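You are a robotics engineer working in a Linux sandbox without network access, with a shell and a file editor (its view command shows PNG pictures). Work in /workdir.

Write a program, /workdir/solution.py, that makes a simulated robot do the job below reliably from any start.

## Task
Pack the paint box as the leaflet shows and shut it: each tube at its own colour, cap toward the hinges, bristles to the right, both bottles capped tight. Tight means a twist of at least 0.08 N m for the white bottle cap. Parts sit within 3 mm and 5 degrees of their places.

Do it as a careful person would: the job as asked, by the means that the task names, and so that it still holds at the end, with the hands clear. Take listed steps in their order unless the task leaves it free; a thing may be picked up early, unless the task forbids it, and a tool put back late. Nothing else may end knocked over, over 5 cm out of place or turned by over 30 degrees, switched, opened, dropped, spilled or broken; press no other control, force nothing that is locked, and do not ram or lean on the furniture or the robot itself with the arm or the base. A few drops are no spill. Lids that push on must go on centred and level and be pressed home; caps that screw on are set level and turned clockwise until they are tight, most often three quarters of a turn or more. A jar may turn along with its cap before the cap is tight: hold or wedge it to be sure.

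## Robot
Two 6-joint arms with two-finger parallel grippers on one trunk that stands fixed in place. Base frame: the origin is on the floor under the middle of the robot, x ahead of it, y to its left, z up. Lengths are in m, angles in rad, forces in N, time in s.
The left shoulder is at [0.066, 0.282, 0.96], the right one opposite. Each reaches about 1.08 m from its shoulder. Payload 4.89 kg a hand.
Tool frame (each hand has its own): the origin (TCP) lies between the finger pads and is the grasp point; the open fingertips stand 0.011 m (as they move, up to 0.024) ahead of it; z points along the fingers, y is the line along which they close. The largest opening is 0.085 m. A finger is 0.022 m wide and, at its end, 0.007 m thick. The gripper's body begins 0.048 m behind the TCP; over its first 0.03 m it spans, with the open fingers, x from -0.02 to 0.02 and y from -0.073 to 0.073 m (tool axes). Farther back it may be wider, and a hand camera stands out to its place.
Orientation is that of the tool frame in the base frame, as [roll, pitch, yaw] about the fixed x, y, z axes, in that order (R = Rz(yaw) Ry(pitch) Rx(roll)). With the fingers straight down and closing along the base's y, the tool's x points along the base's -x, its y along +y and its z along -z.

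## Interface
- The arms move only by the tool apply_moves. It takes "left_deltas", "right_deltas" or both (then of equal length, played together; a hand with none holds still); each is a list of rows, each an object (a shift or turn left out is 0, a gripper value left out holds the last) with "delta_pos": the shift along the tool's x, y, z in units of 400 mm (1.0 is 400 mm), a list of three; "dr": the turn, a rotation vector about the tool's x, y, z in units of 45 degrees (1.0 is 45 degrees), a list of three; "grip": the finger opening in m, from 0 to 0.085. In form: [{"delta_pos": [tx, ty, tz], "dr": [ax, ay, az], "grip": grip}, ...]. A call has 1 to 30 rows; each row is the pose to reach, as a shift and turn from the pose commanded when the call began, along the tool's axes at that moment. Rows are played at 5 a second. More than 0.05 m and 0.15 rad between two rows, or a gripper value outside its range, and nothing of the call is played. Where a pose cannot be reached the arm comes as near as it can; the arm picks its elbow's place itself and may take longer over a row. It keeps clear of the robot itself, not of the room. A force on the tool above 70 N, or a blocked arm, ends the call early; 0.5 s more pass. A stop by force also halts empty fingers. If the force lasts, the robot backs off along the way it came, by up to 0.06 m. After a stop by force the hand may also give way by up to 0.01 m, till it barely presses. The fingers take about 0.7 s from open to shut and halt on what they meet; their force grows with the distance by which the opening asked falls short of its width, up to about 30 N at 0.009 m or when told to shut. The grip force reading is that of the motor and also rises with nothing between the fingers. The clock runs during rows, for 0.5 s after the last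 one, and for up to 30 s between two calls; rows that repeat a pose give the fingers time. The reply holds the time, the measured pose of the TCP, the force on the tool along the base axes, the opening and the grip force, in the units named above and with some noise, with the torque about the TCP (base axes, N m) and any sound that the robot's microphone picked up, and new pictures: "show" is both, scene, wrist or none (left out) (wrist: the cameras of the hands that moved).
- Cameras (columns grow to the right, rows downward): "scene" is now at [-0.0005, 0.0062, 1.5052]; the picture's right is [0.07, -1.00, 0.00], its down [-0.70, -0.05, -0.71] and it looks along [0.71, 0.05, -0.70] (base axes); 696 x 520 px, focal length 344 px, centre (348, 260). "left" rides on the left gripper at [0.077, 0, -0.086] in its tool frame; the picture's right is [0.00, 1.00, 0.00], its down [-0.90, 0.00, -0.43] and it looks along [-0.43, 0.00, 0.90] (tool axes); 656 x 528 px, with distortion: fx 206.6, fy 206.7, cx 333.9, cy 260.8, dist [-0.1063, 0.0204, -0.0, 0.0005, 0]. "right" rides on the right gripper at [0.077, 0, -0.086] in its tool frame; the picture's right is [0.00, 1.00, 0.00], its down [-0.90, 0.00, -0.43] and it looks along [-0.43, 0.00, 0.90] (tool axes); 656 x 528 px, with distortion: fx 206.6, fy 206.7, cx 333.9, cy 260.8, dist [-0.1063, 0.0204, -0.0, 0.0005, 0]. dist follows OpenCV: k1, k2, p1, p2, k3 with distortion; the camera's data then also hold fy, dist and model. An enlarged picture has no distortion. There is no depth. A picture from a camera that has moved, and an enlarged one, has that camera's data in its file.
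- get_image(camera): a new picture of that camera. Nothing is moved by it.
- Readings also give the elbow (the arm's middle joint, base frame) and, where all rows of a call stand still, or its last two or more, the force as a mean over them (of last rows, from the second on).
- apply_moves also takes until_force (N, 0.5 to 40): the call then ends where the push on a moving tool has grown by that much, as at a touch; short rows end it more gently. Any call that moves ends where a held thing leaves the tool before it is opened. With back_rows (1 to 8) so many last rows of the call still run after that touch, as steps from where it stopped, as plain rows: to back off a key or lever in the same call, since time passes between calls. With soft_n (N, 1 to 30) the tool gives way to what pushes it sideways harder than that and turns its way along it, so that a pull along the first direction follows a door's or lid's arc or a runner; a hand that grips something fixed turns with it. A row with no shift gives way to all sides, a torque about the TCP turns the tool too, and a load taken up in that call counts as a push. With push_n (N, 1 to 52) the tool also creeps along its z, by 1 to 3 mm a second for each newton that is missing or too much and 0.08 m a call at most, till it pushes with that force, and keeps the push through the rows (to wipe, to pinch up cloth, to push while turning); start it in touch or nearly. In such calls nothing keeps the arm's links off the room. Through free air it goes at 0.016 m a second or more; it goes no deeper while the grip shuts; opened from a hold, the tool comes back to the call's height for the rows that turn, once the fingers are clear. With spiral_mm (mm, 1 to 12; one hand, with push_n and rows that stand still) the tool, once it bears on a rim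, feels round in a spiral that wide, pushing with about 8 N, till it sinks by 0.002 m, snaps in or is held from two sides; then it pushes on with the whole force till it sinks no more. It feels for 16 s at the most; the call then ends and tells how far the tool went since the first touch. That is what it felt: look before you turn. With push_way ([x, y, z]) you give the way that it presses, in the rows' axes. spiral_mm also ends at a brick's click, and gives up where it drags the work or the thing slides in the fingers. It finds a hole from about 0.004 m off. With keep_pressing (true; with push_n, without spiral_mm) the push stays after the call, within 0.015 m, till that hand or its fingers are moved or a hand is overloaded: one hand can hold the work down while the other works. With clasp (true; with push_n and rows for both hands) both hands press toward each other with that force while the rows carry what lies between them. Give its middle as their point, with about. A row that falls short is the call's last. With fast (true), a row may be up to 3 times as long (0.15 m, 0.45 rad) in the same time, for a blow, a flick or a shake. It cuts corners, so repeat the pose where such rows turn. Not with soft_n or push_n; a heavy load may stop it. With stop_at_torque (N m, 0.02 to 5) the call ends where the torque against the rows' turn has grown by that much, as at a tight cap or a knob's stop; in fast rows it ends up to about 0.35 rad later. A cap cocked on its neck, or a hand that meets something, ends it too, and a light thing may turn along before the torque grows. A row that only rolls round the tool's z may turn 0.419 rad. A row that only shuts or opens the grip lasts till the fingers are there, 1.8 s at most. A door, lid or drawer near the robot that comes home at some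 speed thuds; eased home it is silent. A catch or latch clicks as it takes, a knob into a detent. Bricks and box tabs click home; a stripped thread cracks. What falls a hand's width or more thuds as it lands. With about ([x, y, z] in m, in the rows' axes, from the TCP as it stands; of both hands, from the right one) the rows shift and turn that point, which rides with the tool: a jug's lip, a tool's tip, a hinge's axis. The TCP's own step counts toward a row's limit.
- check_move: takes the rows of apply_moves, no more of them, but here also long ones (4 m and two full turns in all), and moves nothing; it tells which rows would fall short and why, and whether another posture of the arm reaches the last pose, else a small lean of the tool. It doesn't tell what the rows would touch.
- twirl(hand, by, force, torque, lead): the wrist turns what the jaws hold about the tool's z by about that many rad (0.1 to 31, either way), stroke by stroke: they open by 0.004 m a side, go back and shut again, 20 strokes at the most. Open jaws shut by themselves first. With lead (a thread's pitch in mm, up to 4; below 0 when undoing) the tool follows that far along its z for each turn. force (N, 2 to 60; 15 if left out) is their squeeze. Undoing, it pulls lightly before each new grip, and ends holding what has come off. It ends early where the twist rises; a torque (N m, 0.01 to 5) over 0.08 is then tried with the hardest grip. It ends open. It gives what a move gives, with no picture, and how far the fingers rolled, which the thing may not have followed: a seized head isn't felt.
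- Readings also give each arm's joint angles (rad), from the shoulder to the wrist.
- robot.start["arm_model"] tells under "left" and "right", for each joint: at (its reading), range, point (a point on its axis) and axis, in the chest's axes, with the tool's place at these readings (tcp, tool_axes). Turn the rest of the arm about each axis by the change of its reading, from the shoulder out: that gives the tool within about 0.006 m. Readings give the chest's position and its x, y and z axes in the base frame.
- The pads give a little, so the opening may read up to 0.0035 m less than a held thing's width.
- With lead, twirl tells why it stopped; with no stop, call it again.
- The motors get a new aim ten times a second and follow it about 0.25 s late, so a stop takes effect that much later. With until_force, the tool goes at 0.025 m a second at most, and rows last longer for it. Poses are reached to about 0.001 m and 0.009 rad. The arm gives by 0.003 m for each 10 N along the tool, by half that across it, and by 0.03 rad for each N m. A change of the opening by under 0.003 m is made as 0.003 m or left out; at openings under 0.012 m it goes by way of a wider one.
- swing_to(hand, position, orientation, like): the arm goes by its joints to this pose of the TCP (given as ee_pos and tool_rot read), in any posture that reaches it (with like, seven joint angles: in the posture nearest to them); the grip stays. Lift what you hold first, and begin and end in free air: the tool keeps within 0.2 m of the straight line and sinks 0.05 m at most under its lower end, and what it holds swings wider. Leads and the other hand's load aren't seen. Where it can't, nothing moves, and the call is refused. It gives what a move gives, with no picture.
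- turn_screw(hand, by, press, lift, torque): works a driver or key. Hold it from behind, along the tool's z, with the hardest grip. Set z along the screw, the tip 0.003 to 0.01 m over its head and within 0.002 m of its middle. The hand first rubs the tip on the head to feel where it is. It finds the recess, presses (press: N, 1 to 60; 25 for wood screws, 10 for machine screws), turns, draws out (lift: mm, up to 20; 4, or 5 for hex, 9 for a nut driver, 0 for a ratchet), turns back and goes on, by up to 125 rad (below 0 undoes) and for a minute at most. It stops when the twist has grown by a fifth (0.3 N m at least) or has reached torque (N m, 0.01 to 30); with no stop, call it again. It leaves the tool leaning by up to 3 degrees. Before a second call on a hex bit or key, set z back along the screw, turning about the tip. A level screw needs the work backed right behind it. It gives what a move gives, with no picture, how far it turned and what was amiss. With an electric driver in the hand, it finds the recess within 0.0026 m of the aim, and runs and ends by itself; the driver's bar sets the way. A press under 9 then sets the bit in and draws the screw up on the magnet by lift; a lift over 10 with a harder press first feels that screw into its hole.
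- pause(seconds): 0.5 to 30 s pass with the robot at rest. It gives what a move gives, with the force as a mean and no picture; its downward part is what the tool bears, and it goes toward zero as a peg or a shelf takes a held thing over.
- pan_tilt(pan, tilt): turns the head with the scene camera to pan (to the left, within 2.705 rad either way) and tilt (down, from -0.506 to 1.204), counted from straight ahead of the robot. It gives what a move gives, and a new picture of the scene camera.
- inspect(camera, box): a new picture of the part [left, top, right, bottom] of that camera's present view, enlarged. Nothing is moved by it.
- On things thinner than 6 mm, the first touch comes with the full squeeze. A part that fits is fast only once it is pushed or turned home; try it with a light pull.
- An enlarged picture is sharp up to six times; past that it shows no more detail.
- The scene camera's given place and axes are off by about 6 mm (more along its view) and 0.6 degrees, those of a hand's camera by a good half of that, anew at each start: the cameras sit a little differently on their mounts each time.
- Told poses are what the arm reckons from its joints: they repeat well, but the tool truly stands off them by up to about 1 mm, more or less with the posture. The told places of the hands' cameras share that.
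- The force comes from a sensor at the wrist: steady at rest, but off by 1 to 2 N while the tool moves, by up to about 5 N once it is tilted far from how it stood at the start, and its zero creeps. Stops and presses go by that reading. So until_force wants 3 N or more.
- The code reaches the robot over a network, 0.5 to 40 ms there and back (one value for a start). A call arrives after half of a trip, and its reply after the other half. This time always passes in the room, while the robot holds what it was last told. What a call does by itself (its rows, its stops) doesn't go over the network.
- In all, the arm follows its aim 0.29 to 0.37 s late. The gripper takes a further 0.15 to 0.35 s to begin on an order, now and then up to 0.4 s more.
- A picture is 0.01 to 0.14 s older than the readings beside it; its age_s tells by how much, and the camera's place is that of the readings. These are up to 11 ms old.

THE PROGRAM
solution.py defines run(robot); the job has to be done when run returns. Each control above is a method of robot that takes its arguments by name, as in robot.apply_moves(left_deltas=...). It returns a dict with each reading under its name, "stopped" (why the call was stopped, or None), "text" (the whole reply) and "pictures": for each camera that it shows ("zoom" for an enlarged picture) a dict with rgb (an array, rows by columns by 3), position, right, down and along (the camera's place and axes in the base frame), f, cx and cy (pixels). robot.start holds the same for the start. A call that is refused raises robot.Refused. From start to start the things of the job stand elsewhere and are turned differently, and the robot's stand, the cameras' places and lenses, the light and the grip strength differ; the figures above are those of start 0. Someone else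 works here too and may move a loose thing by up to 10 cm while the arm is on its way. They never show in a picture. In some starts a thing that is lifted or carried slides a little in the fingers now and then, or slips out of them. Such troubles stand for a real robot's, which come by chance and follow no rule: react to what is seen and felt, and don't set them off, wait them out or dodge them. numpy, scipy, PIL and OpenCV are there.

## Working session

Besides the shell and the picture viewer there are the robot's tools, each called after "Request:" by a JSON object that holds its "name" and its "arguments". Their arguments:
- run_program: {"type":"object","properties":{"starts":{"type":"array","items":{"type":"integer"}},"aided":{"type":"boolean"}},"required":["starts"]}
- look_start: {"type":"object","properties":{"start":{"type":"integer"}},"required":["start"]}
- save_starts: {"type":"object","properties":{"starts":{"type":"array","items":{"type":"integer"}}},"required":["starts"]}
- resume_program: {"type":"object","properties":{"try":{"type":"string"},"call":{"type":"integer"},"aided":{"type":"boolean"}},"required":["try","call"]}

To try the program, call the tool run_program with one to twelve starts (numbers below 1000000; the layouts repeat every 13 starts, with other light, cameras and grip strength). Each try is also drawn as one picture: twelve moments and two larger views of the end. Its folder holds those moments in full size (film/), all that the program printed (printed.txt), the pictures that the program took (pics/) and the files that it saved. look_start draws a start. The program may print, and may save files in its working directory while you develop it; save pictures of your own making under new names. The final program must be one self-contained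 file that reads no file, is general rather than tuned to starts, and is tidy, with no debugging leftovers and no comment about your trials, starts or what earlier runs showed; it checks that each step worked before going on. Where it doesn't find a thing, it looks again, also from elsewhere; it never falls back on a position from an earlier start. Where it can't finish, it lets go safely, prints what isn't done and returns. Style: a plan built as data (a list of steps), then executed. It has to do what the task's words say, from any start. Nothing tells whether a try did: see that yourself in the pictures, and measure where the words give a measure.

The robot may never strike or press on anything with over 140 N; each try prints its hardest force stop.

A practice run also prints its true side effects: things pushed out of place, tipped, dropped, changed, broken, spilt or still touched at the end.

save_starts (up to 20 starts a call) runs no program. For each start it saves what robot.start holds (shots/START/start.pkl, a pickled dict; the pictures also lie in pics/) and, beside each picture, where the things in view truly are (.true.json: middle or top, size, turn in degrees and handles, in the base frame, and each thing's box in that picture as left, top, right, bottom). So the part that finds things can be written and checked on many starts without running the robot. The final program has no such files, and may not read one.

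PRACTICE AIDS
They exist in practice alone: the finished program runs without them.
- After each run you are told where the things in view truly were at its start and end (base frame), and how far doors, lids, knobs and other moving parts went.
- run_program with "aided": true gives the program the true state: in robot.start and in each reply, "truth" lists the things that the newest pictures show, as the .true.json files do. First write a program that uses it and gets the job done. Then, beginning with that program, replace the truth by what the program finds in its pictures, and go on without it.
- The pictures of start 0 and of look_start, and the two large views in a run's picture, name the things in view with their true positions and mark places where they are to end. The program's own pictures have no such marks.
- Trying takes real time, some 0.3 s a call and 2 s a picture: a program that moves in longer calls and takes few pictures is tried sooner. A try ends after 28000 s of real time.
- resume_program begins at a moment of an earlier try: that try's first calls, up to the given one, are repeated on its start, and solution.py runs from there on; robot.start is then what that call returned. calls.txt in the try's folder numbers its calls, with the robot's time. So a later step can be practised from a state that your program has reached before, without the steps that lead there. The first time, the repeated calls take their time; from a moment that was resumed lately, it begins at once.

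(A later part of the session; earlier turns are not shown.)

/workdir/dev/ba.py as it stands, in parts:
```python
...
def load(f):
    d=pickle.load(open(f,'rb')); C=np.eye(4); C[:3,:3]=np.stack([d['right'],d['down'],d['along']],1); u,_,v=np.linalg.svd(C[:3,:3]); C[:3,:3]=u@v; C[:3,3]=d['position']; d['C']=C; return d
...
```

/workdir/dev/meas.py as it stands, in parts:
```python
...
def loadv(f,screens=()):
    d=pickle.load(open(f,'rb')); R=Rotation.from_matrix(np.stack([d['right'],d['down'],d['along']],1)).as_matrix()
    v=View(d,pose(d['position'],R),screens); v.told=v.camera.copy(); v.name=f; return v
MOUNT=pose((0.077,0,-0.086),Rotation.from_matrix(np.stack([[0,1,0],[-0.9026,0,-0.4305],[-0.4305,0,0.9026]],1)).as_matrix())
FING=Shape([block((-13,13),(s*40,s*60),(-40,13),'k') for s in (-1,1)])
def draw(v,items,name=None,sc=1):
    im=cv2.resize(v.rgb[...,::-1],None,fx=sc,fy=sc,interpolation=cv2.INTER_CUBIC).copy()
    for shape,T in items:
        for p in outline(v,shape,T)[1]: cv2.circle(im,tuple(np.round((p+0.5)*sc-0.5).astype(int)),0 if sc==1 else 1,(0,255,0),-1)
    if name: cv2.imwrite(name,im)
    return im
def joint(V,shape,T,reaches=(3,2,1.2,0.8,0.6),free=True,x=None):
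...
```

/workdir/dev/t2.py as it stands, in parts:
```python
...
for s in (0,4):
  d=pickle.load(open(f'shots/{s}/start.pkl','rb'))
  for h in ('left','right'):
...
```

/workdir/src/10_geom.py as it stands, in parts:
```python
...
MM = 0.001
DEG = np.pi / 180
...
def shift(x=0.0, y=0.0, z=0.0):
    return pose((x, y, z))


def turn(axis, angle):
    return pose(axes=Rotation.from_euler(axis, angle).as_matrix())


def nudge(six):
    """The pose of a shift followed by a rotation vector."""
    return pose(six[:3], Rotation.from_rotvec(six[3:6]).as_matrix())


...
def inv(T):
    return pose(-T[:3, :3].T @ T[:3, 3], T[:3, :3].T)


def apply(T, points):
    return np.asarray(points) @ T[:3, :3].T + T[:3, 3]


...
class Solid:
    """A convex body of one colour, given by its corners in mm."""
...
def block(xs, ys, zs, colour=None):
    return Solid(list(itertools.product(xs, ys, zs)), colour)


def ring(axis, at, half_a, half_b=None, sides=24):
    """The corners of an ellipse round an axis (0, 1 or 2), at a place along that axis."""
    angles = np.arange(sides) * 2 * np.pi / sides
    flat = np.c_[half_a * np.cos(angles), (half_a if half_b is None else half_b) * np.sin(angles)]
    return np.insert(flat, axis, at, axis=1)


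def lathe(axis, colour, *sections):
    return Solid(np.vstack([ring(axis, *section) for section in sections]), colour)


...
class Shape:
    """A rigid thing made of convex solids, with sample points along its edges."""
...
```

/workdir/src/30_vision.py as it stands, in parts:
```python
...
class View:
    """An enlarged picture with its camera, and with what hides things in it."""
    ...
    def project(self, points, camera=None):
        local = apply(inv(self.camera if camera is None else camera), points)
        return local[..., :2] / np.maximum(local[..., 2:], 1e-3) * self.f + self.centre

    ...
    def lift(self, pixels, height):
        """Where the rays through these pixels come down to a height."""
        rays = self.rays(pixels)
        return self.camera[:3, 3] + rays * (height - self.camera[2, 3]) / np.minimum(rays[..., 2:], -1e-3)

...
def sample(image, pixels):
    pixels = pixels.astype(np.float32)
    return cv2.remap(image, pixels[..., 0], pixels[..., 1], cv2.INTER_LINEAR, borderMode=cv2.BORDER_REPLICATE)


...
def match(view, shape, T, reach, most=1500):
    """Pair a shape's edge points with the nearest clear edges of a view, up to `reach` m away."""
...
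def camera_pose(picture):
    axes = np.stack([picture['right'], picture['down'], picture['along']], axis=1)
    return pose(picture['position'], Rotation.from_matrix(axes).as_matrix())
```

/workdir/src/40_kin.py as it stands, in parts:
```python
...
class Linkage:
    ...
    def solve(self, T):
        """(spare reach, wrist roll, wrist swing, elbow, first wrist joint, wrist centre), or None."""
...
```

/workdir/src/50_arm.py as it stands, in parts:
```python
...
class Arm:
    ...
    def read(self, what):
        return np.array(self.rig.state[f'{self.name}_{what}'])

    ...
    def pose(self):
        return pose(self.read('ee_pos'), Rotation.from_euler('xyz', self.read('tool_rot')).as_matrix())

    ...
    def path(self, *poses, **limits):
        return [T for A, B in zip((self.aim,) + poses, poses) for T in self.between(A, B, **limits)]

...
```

View /workdir/tmp/a.png

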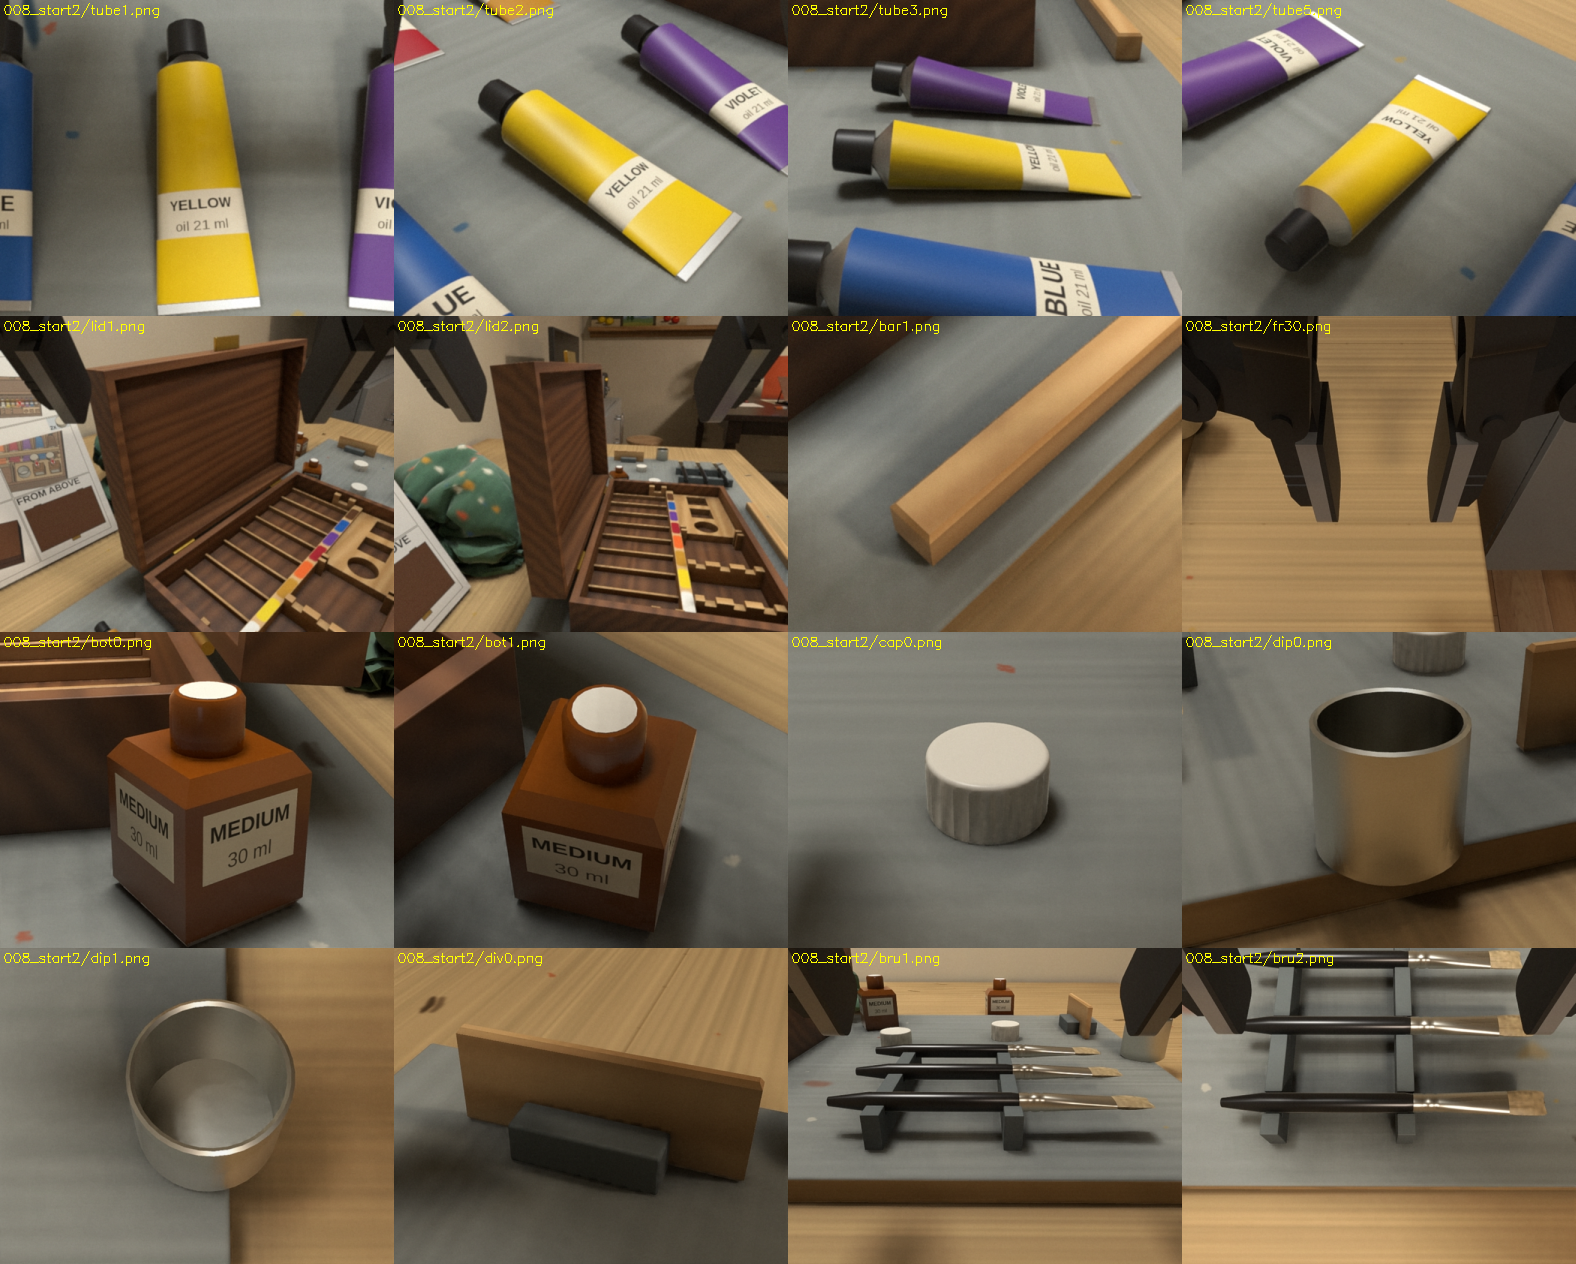

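```bash
cd /workdir; cat > src/25_shapes.py <<'E'


# ---------------------------------------------------------------------------------- the things

def bevelled(half, bevel, colour):
    """A block about the origin with its edges taken off."""
    return Solid([np.array(signs) * (np.array(half) - bevel * (np.arange(3) != axis))
                  for signs in itertools.product((-1, 1), repeat=3) for axis in range(3)], colour)


def wall(axis, colour, outer, inner, ends, sides=24):
    """A hollow cylinder, as staves."""
    rings = [ring(axis, at, radius, sides=sides) for at in ends for radius in (outer, inner)]
    return [Solid([points[i + k - 1] for points in rings for k in (0, 1)], colour) for i in range(sides)]


SLOTS = -126.9 + 36.25 * np.arange(8)
BAR_NOTCH, DIVIDER_GROOVE, RACKS, NOTCHES = 13.2, 10.55, (-124.5, -67.7), (-28, -54, -80)
SOCKETS, SOCKET_ROW = (40.4, 83.7, 129.5), -54


def box_shape():
    """The box without its lid: x runs to its right, y toward its hinges, z up from its underside."""
    solids = [block((-160, 160), (-102, 102), (0, 6), 'walnut'), block((-152, 152), (-14, -2), (6, 24), 'beech')]
    for side in (-1, 1):
        ends = (side * 146, side * 152)
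        solids += [block((-160, 160), (side * 94, side * 102), (0, 38), 'walnut'),
                   block((side * 152, side * 160), (-102, 102), (0, 38), 'walnut'),
                   block(ends, (BAR_NOTCH - 14.5, BAR_NOTCH + 14.5), (18, 22.3), 'beech')]
        solids += [block(ends, (BAR_NOTCH + s * 6.5, BAR_NOTCH + s * 14.5), (18, 33), 'beech') for s in (-1, 1)]
        solids += [block((DIVIDER_GROOVE + side * 2.45, DIVIDER_GROOVE + side * 6.95), ys, (6, 30), 'beech')
                   for ys in ((-22, -14), (-94, -86))]
    solids += [block((x - 1.4, x + 1.4), (-2, 94), (6, 13), 'beech') for x in -145 + 36.25 * np.arange(9)]
    teeth = np.r_[-14, [y + s * 5.3 for y in NOTCHES for s in (1, -1)], -94].reshape(-1, 2)
    for x in RACKS:
        solids += [block((x - 3.45, x + 3.45), ys, (6, top), 'beech')
                   for ys, top in [((-94, -14), 26)] + [(ys, 31) for ys in teeth]]
    webs = np.r_[17.5, [x + s * 16.6 for x in SOCKETS for s in (-1, 1)], 152].reshape(-1, 2)
    solids += [block(xs, (-94, -14), (6, 18), 'beech') for xs in webs]
    solids += [block((17.5, 152), (SOCKET_ROW + s * 16.6, SOCKET_ROW + s * 40), (6, 18), 'beech') for s in (-1, 1)]
    rim = ring(2, 0, 16.7)[:, :2]
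    for a, b in zip(rim, np.roll(rim, 1, axis=0)):
        corners = a, b, a * 16.8 / np.abs(a).max(), b * 16.8 / np.abs(b).max()
        solids.append(Solid([(x + SOCKETS[0], y + SOCKET_ROW, z) for x, y in corners for z in (6, 18)], 'beech'))
    return Shape(solids)
E
cat > dev/t3.py <<'E'
exec(open('dev/meas.py').read()); exec(open('src/25_shapes.py').read())
from scipy.spatial import cKDTree
B=box_shape(); T0=pose((0.825,0.01,0.752))@turn('z',-90*DEG); R='runs/008_start2/'
eye={}
for h in 'lr':
    V=[loadv(f) for f in sorted(glob.glob(R+h+'box*.pkl'))+(sorted(glob.glob('runs/005_start2/b[0-9]y.pkl')) if h=='l' else [])]
    x,T=joint(V,B,T0); eye[h]=x[6:12]
pickle.dump(eye,open('tmp/eye.pkl','wb'))
E
python3 dev/t3.py
cat > dev/pfit.py <<'E'
exec(open('dev/meas.py').read()); exec(open('src/25_shapes.py').read())
from scipy.spatial import cKDTree
eye=pickle.load(open('tmp/eye.pkl','rb')); R='runs/008_start2/'
def pfit(name,h,build,p,T,sig6=(3e-3,3e-3,1e-3,2e-3,2e-3,.05),reaches=(2.5,2,1.5,1,0.7,0.5,0.4),files=None,camsig=3e-4,psig=3,scr=True):
    V=[loadv(f) for f in (files or sorted(glob.glob(R+name+'[0-9].pkl')))]; keys=list(p); n=len(keys)
    x=np.zeros(6+n+3*len(V)); sig=np.r_[sig6,[psig*MM]*n,[camsig]*3*len(V)]
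    mk=lambda x:build(**{k:p[k]+x[6+i]/MM for i,k in enumerate(keys)})
    cam=lambda x,i:shift(*x[6+n+3*i:9+n+3*i])@V[i].told@nudge(eye[h])
    for r in reaches:
        S=mk(x); D=[]
        for i in range(n):
            S2=mk(x+np.eye(len(x))[6+i]*1e-5); d,j=cKDTree(S2.points).query(S.points); D.append(np.where((d<1e-4)[:,None],(S2.points[j]-S.points)/1e-5,0))
        D=np.array(D).reshape(n,len(S.points),3); x0=x.copy()
        for i,v in enumerate(V): v.camera=cam(x,i); v.screens=[(FING,v.camera@inv(MOUNT))] if scr else []
        M=[match(v,S,T@nudge(x[:6]),r*MM) for v in V]
        def res(x):
            P=S.points+np.einsum('k,kij->ij',(x-x0)[6:6+n],D)
            return np.concatenate([np.sum((v.project(apply(T@nudge(x[:6]),P[m[0]]),cam(x,i))-m[1])*m[2],1)/v.f*0.16/MM for i,(v,m) in enumerate(zip(V,M))])
        for it in range(4):
            r0=res(x); w=np.concatenate([m[3] for m in M])/(1+(r0/(r*0.5))**2)**2*4
            J=np.stack([(res(x+np.eye(len(x))[k]*1e-6)-r0)/1e-6 for k in range(len(x))],1)
            x=x-np.linalg.solve(J.T@(J*w[:,None])+np.diag(sig**-2.),J.T@(r0*w)+x/sig**2)
    T=T@nudge(x[:6]); S=mk(x)
    for i,v in enumerate(V): v.camera=cam(x,i)
    print(name,(T[:3,3]*1000).round(1),Rotation.from_matrix(T[:3,:3]).as_euler('xyz',degrees=True).round(1),{k:round(float(p[k]+x[6+i]/MM),1) for i,k in enumerate(keys)},'med %.2f'%np.median(abs(r0)))
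    return [draw(v,[(S,T)])[::-1,::-1] for v in V]
def mont(ims,cols,sc,out='tmp/a.png'):
    ims=[cv2.resize(i,(int(656*sc),int(528*sc)),interpolation=cv2.INTER_AREA) for i in ims]
    while len(ims)%cols: ims.append(ims[0]*0)
    cv2.imwrite(out,np.vstack([np.hstack(ims[i:i+cols]) for i in range(0,len(ims),cols)]))
E
cat > dev/t4.py <<'E'
exec(open('dev/pfit.py').read())
def tube(w,t,yc,l0,l1,ys,r,yn,rn,rc,rc2,y0=-43.5,y1=43.5):
    sec=lambda y:(y,w+(r-w)*(y-yc)/(ys-yc),t+(r-t)*(y-yc)/(ys-yc))
    return Shape([block((-w,w),(y0,yc),(-.6,.6),'tin'),lathe(1,'c',sec(yc),sec(l0)),lathe(1,'label',sec(l0),sec(l1)),lathe(1,'c',sec(l1),sec(ys)),lathe(1,'tin',(ys,r),(yn,rn)),lathe(1,'black',(yn,rc),(y1,rc2))],1.5*MM)
A=pfit('tube','l',tube,dict(w=14.5,t=0.8,yc=-40.5,l0=-22,l1=-9,ys=29,r=10,yn=33,rn=6,rc=6.3,rc2=6.0,y0=-43.5,y1=43.5),pose((0.746,0.286,0.758))@turn('z',-85*DEG)@turn('x',8*DEG),sig6=(1e-3,3e-4,1e-3,.03,.01,.03))
def bottle(a,zs,b,zt,rn,zb,rt,rd,lw,l0,l1,top):
    sq=lambda h,z:[(i*h,j*h,z) for i in (-1,1) for j in (-1,1)]
    S=[Solid(sq(a-1,-25)+sq(a,-24)+sq(a,zs)+sq(b,zt),'amber'),lathe(2,'amber',(zt,rn),(zb,rn),(top,rt)),lathe(2,'white',(top-1,rd),(top+.05,rd)),
       block((-lw,lw),(-a-.05,a+.05),(l0,l1),'label'),block((-a-.05,a+.05),(-lw,lw),(l0,l1),'label')]
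    return Shape(S,1.5*MM)
Bo=pfit('bot','r',bottle,dict(a=16,zs=8,b=11.5,zt=13,rn=7.5,zb=23,rt=6.3,rd=5.5,lw=12,l0=-12,l1=4,top=25),pose((0.914,-0.187,0.777))@turn('z',-156*DEG))
def cap(r,h,b): return Shape([lathe(2,'white',(0,r),(h-b,r),(h,r-b))],1.5*MM)
C=pfit('cap','r',cap,dict(r=11,h=11,b=0.8),pose((0.870,-0.314,0.752)),sig6=(3e-3,3e-3,3e-4,2e-3,2e-3,1e-3))
def dip(r,ri,h,fl): return Shape(wall(2,'steel',r,ri,(-15,h))+[lathe(2,'steel',(-15,r-.5),(fl,r-.5))],1.5*MM)
D=pfit('dip','r',dip,dict(r=16,ri=14.5,h=15,fl=-13),pose((0.817,-0.415,0.767)),sig6=(3e-3,3e-3,3e-4,2e-3,2e-3,1e-3))
def div(a,b,c,e): return Shape([bevelled((a,b,c),e,'beech')]+[block((s*2.5,s*11),(-20,20),(-15,-5),'grey') for s in (-1,1)])
Dv=pfit('div','r',div,dict(a=2,b=39.5,c=15,e=.8),pose((0.905,-0.385,0.767))@turn('z',-90*DEG))
def brush(x0,r0,x1,r,x2,x3,w,t,x4,w2,t2):
    return Shape([lathe(0,'black',(x0,r0),(x1,r),(x2,r)),lathe(0,'steel',(x2,r),(x3,w,t)),lathe(0,'bristle',(x3,w,t),(x4,w2,t2))],1.5*MM)
Br=pfit('bru','r',brush,dict(x0=-72.5,r0=2,x1=-55,r=4.5,x2=14,x3=56,w=5.5,t=2,x4=72.5,w2=5.5,t2=1.5),pose((0.695,-0.295,0.7685))@turn('z',-90*DEG),sig6=(3e-4,2e-3,1e-3,2e-3,.02,.02))
def bar(a,b,c,e): return Shape([bevelled((a,b,c),e,'beech')])
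Ba=pfit('bar','l',bar,dict(a=151,b=6,c=7,e=1),pose((0.677,0.01,0.759))@turn('z',-90*DEG),sig6=(3e-4,2e-3,5e-4,2e-3,2e-3,2e-3),files=[R+'bar0.pkl',R+'bar1.pkl',R+'bar2.pkl','runs/005_start2/b0y.pkl','runs/005_start2/b1y.pkl','runs/005_start2/b5y.pkl'])
mont([A[1],A[3],A[5],Bo[0],Bo[1],C[0],D[0],Dv[0],Br[1],Br[2],Br[0],Ba[1]],4,0.7)
E
python3 dev/t4.py
```

```text
obj [ 0.7  -0.14  0.  ] [0.   0.   0.05] eye [-0.3  -0.58  1.51] [-0.067  0.012 -0.174] med 0.51
obj [0.16 0.04 0.  ] [ 0.    0.   -0.28] eye [ 1.23 -0.04  1.01] [ 0.14  -0.236 -0.067] med 1.38
tube [745.9 285.5 758.4] [  7.9  -0.1 -84.9] {'w': 14.6, 't': 0.6, 'yc': -41.0, 'l0': -23.1, 'l1': -9.8, 'ys': 27.1, 'r': 10.0, 'yn': 32.1, 'rn': 4.1, 'rc': 6.3, 'rc2': 5.7, 'y0': -43.9, 'y1': 42.8} med 0.05
bot [ 915.3 -188.4  776. ] [  -0.    -0.  -157.8] {'a': 15.2, 'zs': 8.4, 'b': 13.1, 'zt': 15.5, 'rn': 7.1, 'zb': 23.6, 'rt': 6.2, 'rd': 6.3, 'lw': 14.1, 'l0': -9.5, 'l1': 4.1, 'top': 28.3} med 0.18
cap [ 871.7 -314.4  752.2] [-0. -0. -0.] {'r': 12.9, 'h': 14.5, 'b': -0.0} med 0.07
dip [ 817.4 -417.   767.2] [-0. -0.  0.] {'r': 15.8, 'ri': 15.4, 'h': 16.6, 'fl': -10.7} med 0.19
div [ 905.6 -385.1  765.9] [  0.    0.  -90.1] {'a': 0.7, 'b': 40.2, 'c': 16.5, 'e': 0.6} med 0.18
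bru [ 696.  -295.   769.4] [ -0.    0.1 -90.1] {'x0': -72.6, 'r0': 2.1, 'x1': -54.5, 'r': 4.4, 'x2': 15.8, 'x3': 55.8, 'w': 5.5, 't': 3.0, 'x4': 71.5, 'w2': 6.3, 't2': 2.0} med 0.13
bar [676.9   9.6 759.6] [ -0.1  -0.  -89.9] {'a': 151.1, 'b': 6.1, 'c': 6.6, 'e': 1.1} med 0.13
```

View /workdir/tmp/a.png

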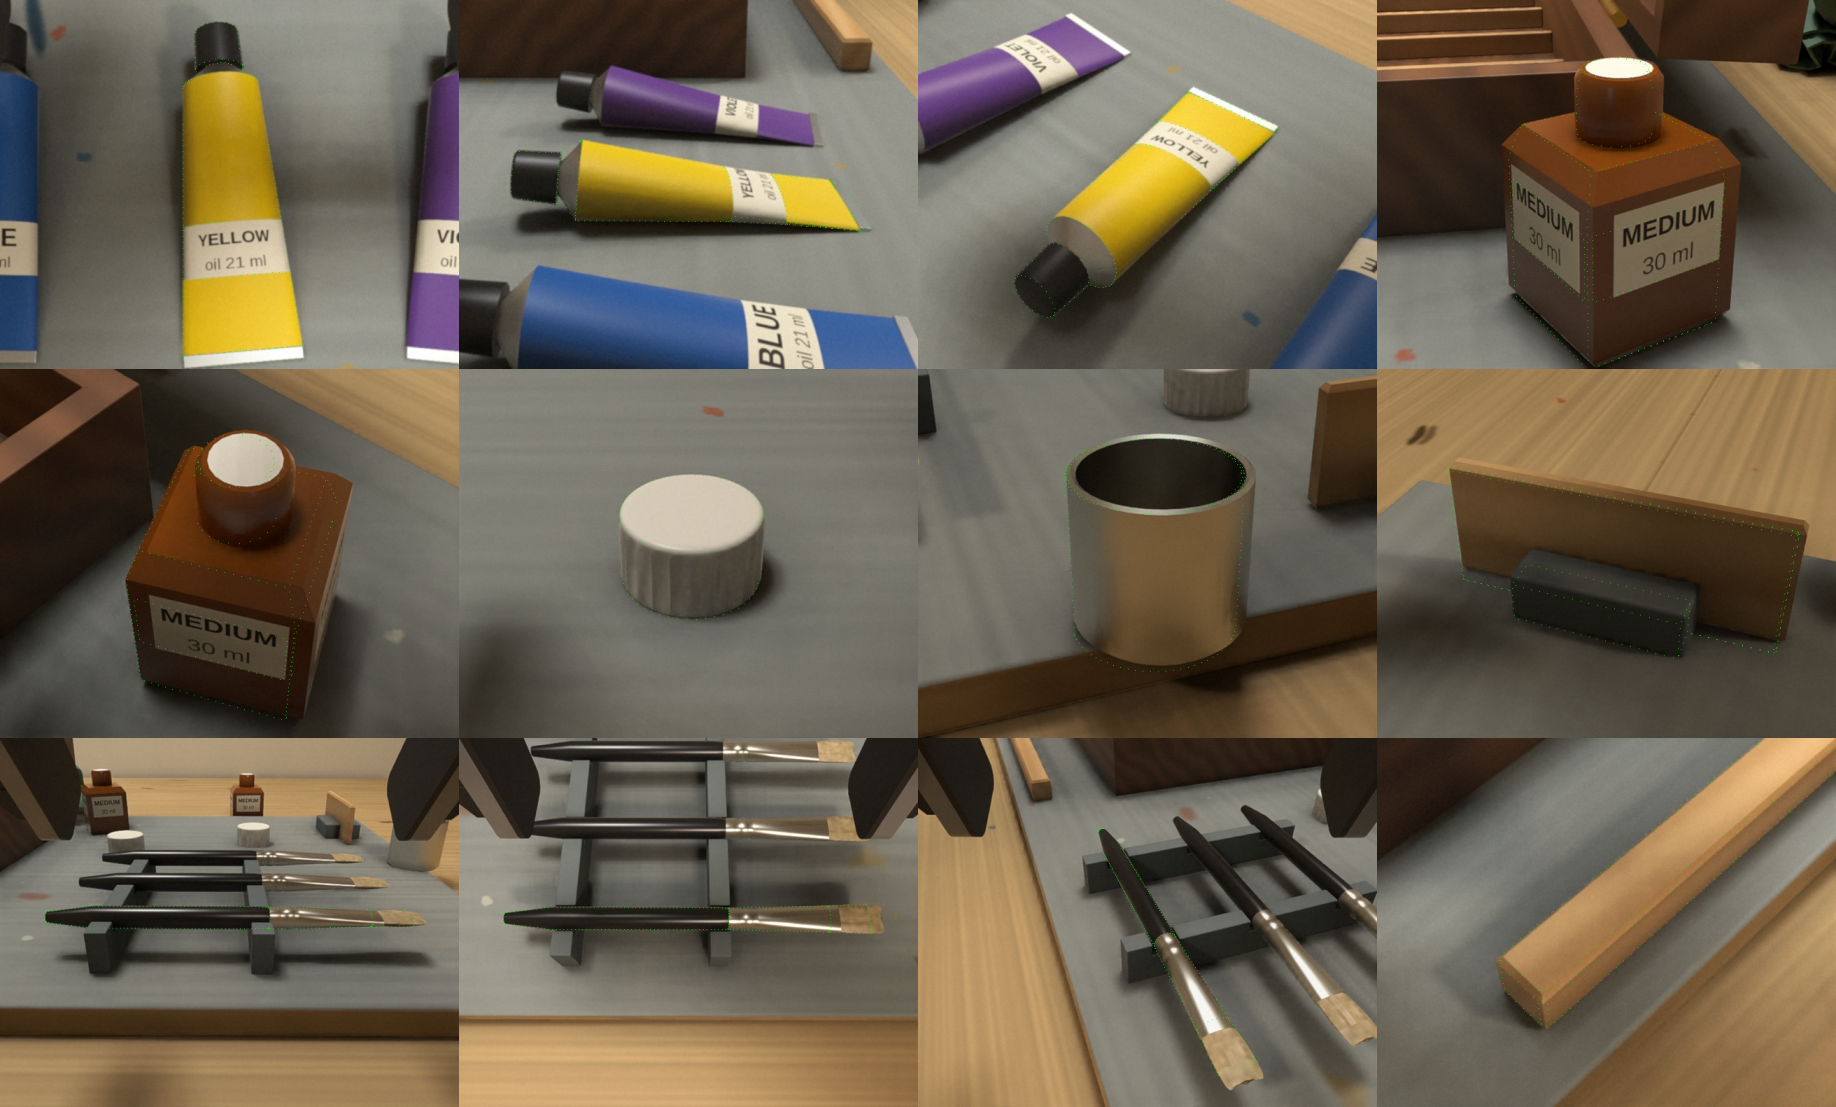

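```bash
cd /workdir; sed -i "s/x,T=joint(V,B,T0); eye/x,T=joint(V,B,T0,reaches=(8,6,5,4,3,2,1.2,0.8,0.6)); eye/; s#if h=='l' else \[\])#if h=='l' else [])#" dev/t3.py; python3 dev/t3.py; sed -i 's/^mont.*/mont([Bo[0],Bo[1],C[0],D[0],D[1],Dv[0]],3,0.8)/; s/^A=pfit/#A=/' dev/t4.py; python3 dev/t4.py
```

```text
obj [ 0.7  -0.15  0.  ] [0.   0.   0.04] eye [-0.3  -0.58  1.51] [-0.066  0.012 -0.173] med 0.51
obj [0.54 1.09 0.  ] [ 0.   -0.   -0.26] eye [ 2.   -1.12  6.58] [0.06  0.024 0.084] med 0.28
bot [ 914.9 -188.2  777.6] [-1.00e-01  0.00e+00 -1.56e+02] {'a': 16.1, 'zs': 8.2, 'b': 13.1, 'zt': 12.8, 'rn': 8.1, 'zb': 22.7, 'rt': 6.1, 'rd': 6.1, 'lw': 12.1, 'l0': -10.5, 'l1': 2.5, 'top': 25.0} med 0.03
cap [ 870.8 -313.1  752.1] [-0. -0. -0.] {'r': 12.6, 'h': 12.5, 'b': -0.9} med 0.04
dip [ 817.6 -416.   767.5] [ 0.  0. -0.] {'r': 16.2, 'ri': 14.6, 'h': 14.2, 'fl': -13.0} med 0.11
div [ 906.  -385.5  767. ] [  0.   -0.  -90.2] {'a': 2.1, 'b': 39.8, 'c': 14.6, 'e': 0.0} med 0.11
bru [ 695.9 -295.   768.3] [  0.    0.3 -90.2] {'x0': -71.8, 'r0': 2.1, 'x1': -54.6, 'r': 4.2, 'x2': 14.0, 'x3': 56.8, 'w': 5.6, 't': 2.1, 'x4': 73.1, 'w2': 6.0, 't2': 0.8} med 0.09
bar [676.9   9.6 759.7] [ -0.1  -0.1 -89.9] {'a': 151.2, 'b': 6.1, 'c': 6.6, 'e': 1.1} med 0.14
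```

View /workdir/tmp/a.png

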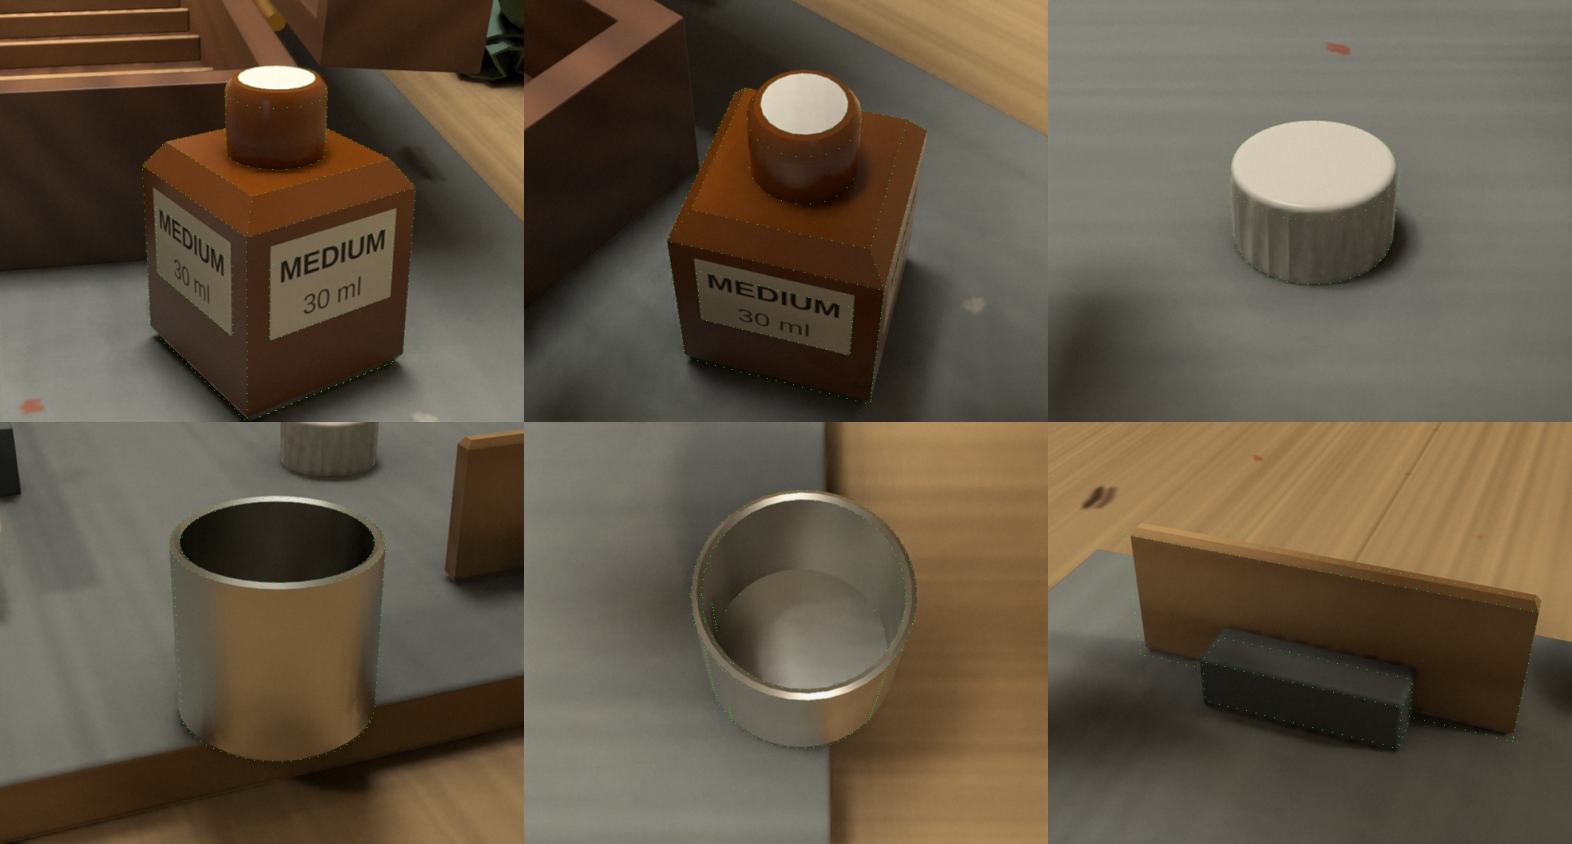

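```bash
cd /workdir; cat > dev/t5.py <<'E'
exec(open('dev/pfit.py').read())
T0=pose((0.825,0.0107,0.752))@turn('z',-90*DEG)
def lid(hy,hz,ang,d,t,tw,ty,tz0,tz1):
    H=shift(0,hy*MM,hz*MM)@turn('x',-ang*DEG)@shift(0,-hy*MM,-hz*MM)
    S=[block((-160,160),(-102,102),(38+d-t,38+d),'w')]+[block((-160,160),(s*94,s*102),(38.3,38+d),'w') for s in (-1,1)]+[block((s*152,s*160),(-102,102),(38.3,38+d),'w') for s in (-1,1)]
    S.append(block((-tw,tw),(ty,-102),(tz0,tz1),'brass'))
    return Shape([Solid(apply(H,s.corners)/MM,s.colour) for s in S])
A=pfit('lid','l',lid,dict(hy=104,hz=38,ang=100,d=34,t=6,tw=18,ty=-118,tz0=44,tz1=47),T0,sig6=(1e-4,)*6,reaches=(10,10,8,8,6,6,4,4,3,2,1.5,1,0.7),psig=8)
v=loadv(R+'fr50.pkl')
mont(A+[cv2.imread(R+f)[::-1,::-1] for f in ('fr85.png','fl50.png','fr12.png')],3,0.9)
E
python3 dev/t5.py
```

```text
lid [825.   10.4 752. ] [  0.   0. -90.] {'hy': 104.3, 'hz': 37.9, 'ang': 95.0, 'd': 33.3, 't': 4.0, 'tw': 19.6, 'ty': -115.9, 'tz0': 50.2, 'tz1': 53.3} med 0.14
```

View /workdir/tmp/a.png

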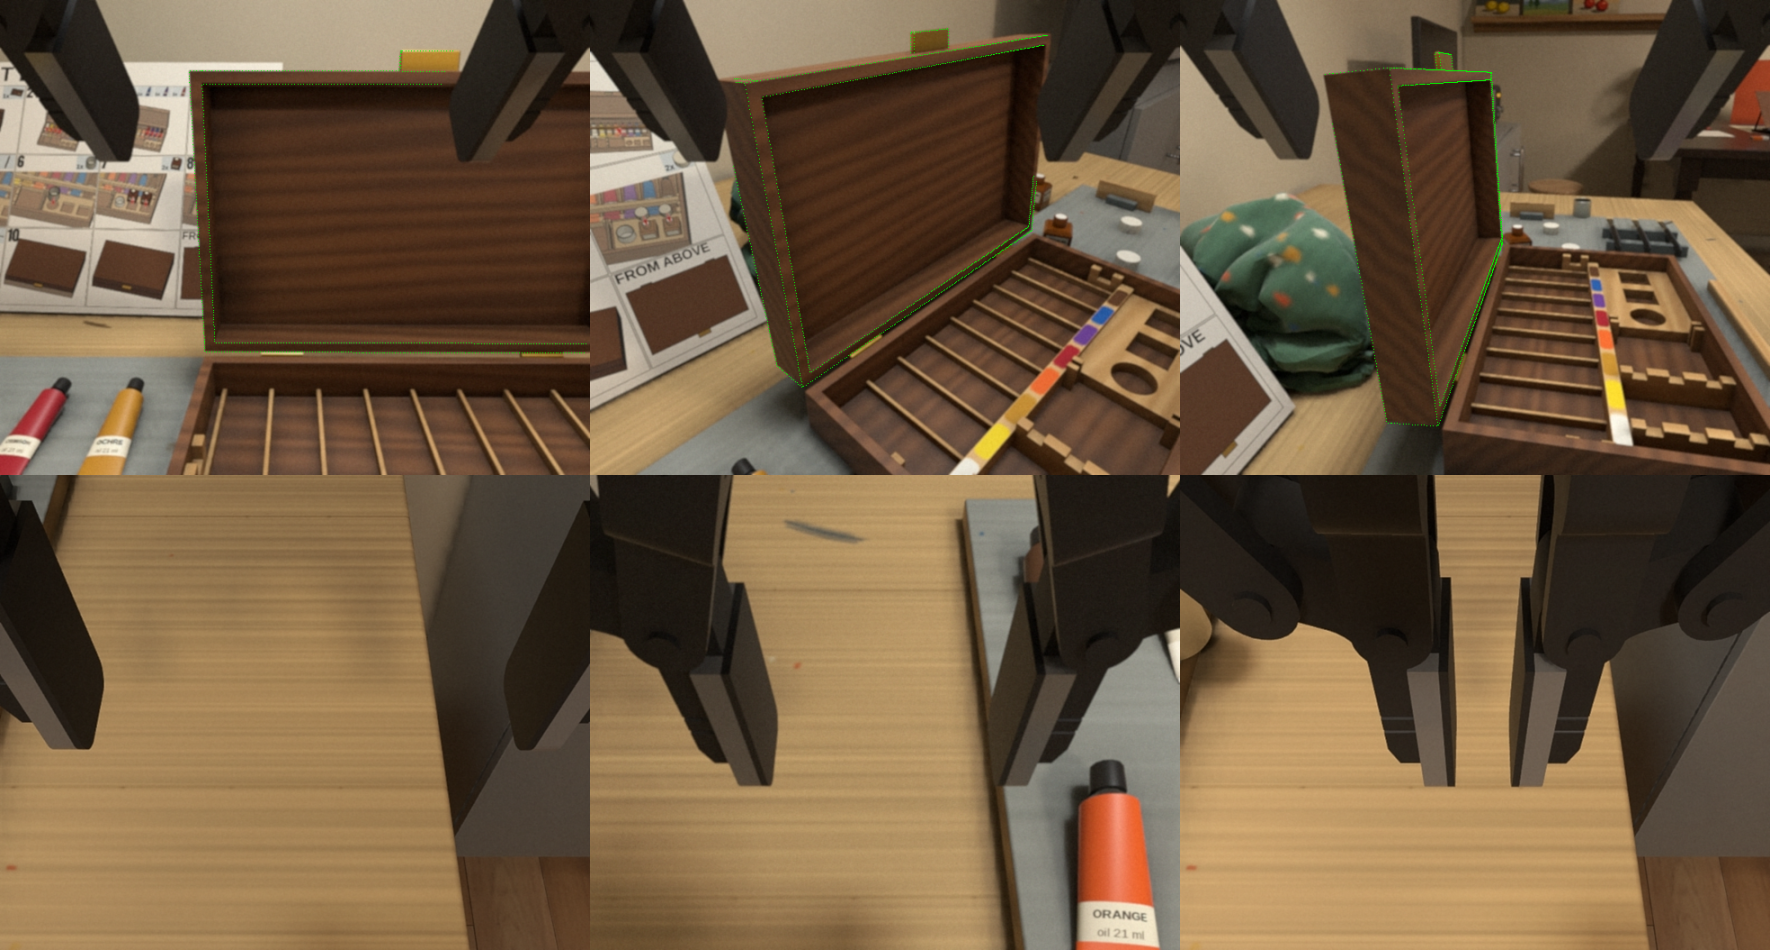

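```bash
cd /workdir; cat > dev/t6.py <<'E'
exec(open('dev/pfit.py').read())
def tip_ahead(width): return np.sqrt(0.05715 ** 2 - (width / 2 - 0.0049) ** 2) - 0.0326
ims=[]
for h in 'lr':
  for w in (50,30,12):
    def fing(hw,th,dz,L,cx,cz,x,sk):
        tip=tip_ahead(w/1000)*1000+dz
        face=[(s*a,z) for s in (-1,1) for a,z in ((x,tip-L),(x,tip-cz),(x-cx,tip))]
        return Shape([Solid([(a,s*y,z) for a,z in face for y in ys],c) for s in (-1,1) for ys,c in (((hw,hw+sk),'rubber'),((hw+sk,hw+th),'pad'))]+[block((-7.5,7.5),(s*(hw+th),s*(hw+13.5)),(tip-45,tip-4),'k') for s in (-1,1)],1*MM)
    v=loadv(R+f'f{h}{w}.pkl'); T=v.told@inv(MOUNT)
    ims+=pfit('f%s%d'%(h,w),h,fing,dict(hw=w/2,th=7,dz=0,L=37.5,cx=2,cz=3,x=11,sk=1),T,sig6=(1e-5,3e-4,1e-5,1e-5,1e-5,1e-5),files=[R+f'f{h}{w}.pkl'],camsig=1e-5,scr=False,reaches=(1.5,1,.7,.5,.4),psig=1)
    print('  tool',T[:3,3].round(4))
mont([i[100:400,100:556] for i in ims],3,0.8)
E
python3 dev/t6.py
```

```text
fl50 [746.4 486.4 846.3] [-179.7    2.4  179.5] {'hw': 25.4, 'th': 6.7, 'dz': 1.0, 'L': 37.2, 'cx': 2.0, 'cz': 3.3, 'x': 11.0, 'sk': 1.5} med 0.07
  tool [0.7464 0.4865 0.8463]
fl30 [746.4 486.3 846.3] [-179.7    2.4  179.5] {'hw': 15.4, 'th': 6.7, 'dz': 0.6, 'L': 36.9, 'cx': 2.3, 'cz': 3.0, 'x': 11.0, 'sk': 1.5} med 0.06
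  tool [0.7464 0.4865 0.8463]
fl12 [746.4 486.3 846.3] [-179.7    2.4  179.5] {'hw': 6.3, 'th': 6.7, 'dz': 0.1, 'L': 36.5, 'cx': 2.1, 'cz': 2.7, 'x': 11.0, 'sk': 1.5} med 0.07
  tool [0.7464 0.4865 0.8463]
fr50 [ 702.3 -550.1  850.8] [1.799e+02 1.000e-01 1.799e+02] {'hw': 25.3, 'th': 6.7, 'dz': 0.6, 'L': 37.4, 'cx': 2.4, 'cz': 3.3, 'x': 11.0, 'sk': 1.6} med 0.06
  tool [ 0.7023 -0.55    0.8508]
fr30 [ 702.3 -550.1  850.8] [1.799e+02 1.000e-01 1.799e+02] {'hw': 15.3, 'th': 6.7, 'dz': 0.2, 'L': 37.2, 'cx': 2.2, 'cz': 3.1, 'x': 11.0, 'sk': 1.6} med 0.05
  tool [ 0.7023 -0.55    0.8508]
fr12 [ 702.3 -550.1  850.8] [1.799e+02 1.000e-01 1.799e+02] {'hw': 6.2, 'th': 6.7, 'dz': 0.1, 'L': 37.2, 'cx': 2.3, 'cz': 3.1, 'x': 11.0, 'sk': 1.6} med 0.04
  tool [ 0.7023 -0.55    0.8508]
```

View /workdir/tmp/a.png

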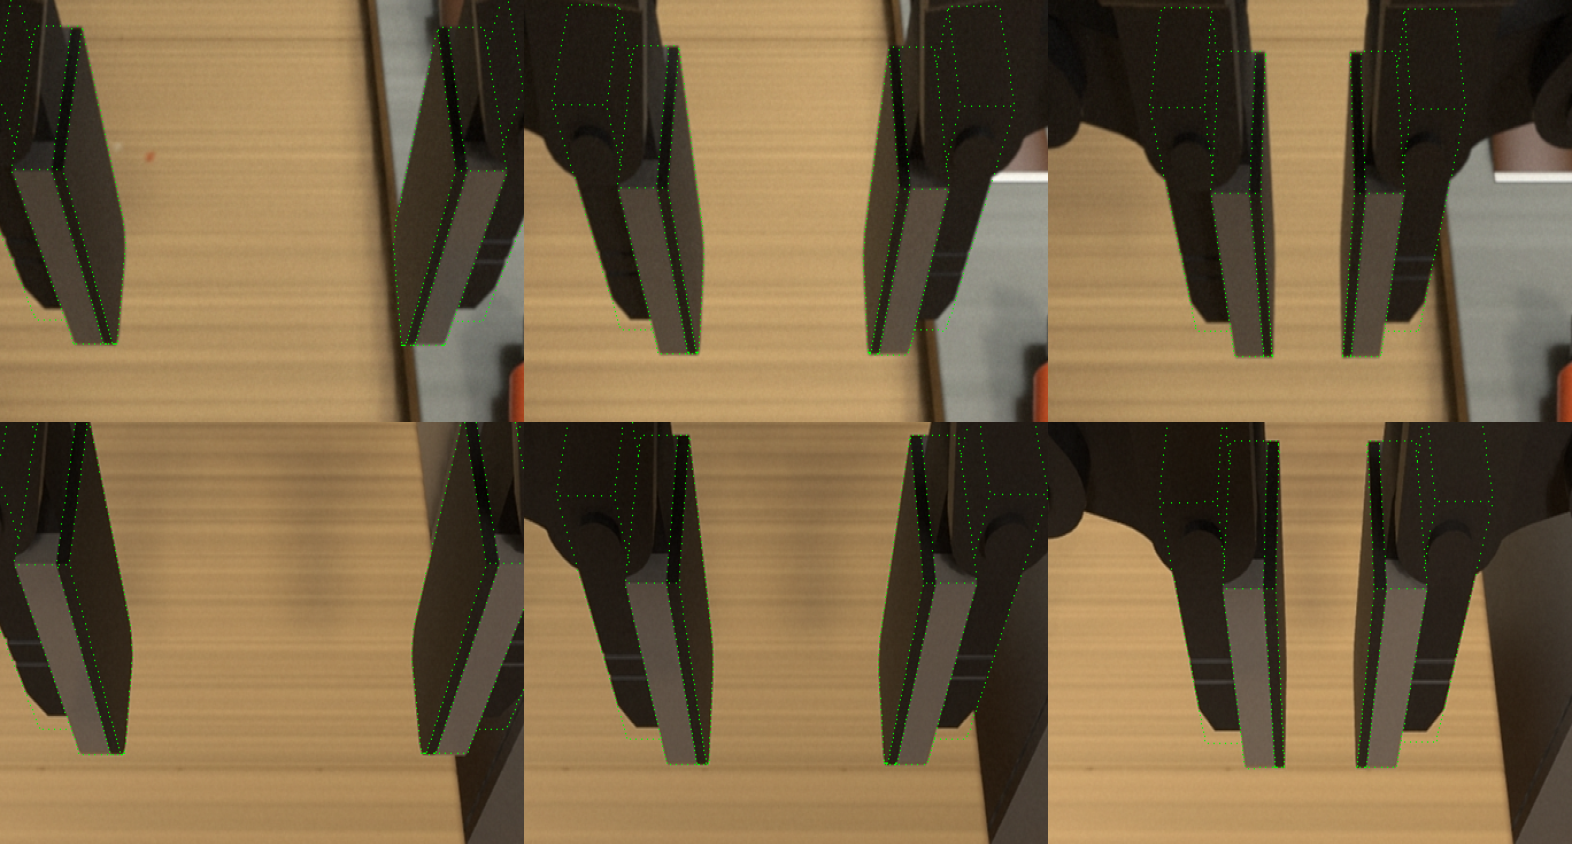

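```bash
cd /workdir
cat > dev/t7.py <<'E'
exec(open('dev/meas.py').read())
ims=[]
for s,(bx,by,yaw) in ((2,(0.825,0.01,-90)),(11,(0.834,0.024,-91))):
    d=pickle.load(open(f'shots/{s}/start.pkl','rb')); p=d['pictures']['scene']; v=View(p,camera_pose(p))
    B=pose((bx,by,0.745))@turn('z',yaw*DEG)
    X,Y=np.meshgrid(np.arange(-0.8,0.8,0.001),np.arange(0.5,-0.35,-0.001)); P=apply(B,np.stack([X,Y,0*X],-1))
    im=sample(v.rgb,v.project(P))[...,::-1].copy()
    for x in range(-800,800,100): cv2.line(im,(x+800,0),(x+800,850),(0,255,0) if x==0 else (90,160,90),1); cv2.putText(im,str(x),(x+802,12),0,0.4,(0,255,255))
    for y in range(-300,500,100): cv2.line(im,(0,500-y),(1600,500-y),(0,255,0) if y==0 else (90,160,90),1); cv2.putText(im,str(y),(2,498-y),0,0.4,(0,255,255))
    ims.append(im)
cv2.imwrite('tmp/a.png',ims[1])
import sys; sys.path.insert(0,'dev')
eye=pickle.load(open('tmp/eye.pkl','rb')); B=inv(pose((0.825-0.0011+0.002,0.01-0.0005,0.752))@turn('z',-90.26*DEG))
def at(f,u,v,z,h='r',sc=1):
    w=loadv(f); w.camera=w.told@nudge(eye[h]); return (apply(B,w.lift([w.size[0]-1-u/sc,w.size[1]-1-v/sc],0.752+z/1000))*1000).round(1)
f='runs/005_start2/r0y.png'.replace('png','pkl')
print('rest',[at(f,*a,14) for a in ((193,279),(212,279),(336,278),(355,278),(227,76),(241,76),(335,76),(349,76))])
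print('mat',at(f,611,335,0),at(f,0,333,0),at('runs/005_start2/r1y.pkl',1160-656,38,0),at('runs/005_start2/r1y.pkl',800-656,38,0))
print('brush',at(f,155,245,16.5),at(f,491,245,16.5))
E
python3 dev/t7.py
```

```text
rest [array([ 251.3, -143.2,   14. ]), array([ 259.4, -143.2,   14. ]), array([ 311.9, -142.7,   14. ]), array([ 319.9, -142.7,   14. ]), array([250.9, -31.4,  14. ]), array([258.9, -31.4,  14. ]), array([312.3, -31.6,  14. ]), array([320.3, -31.6,  14. ])]
mat [ 429.4 -163.5    0. ] [ 166.3 -163.4    0. ] [421.4 155.6   0. ] [189.2 154.5   0. ]
brush [ 233.1 -129.3   16.5] [ 379.  -129.2   16.5]
```

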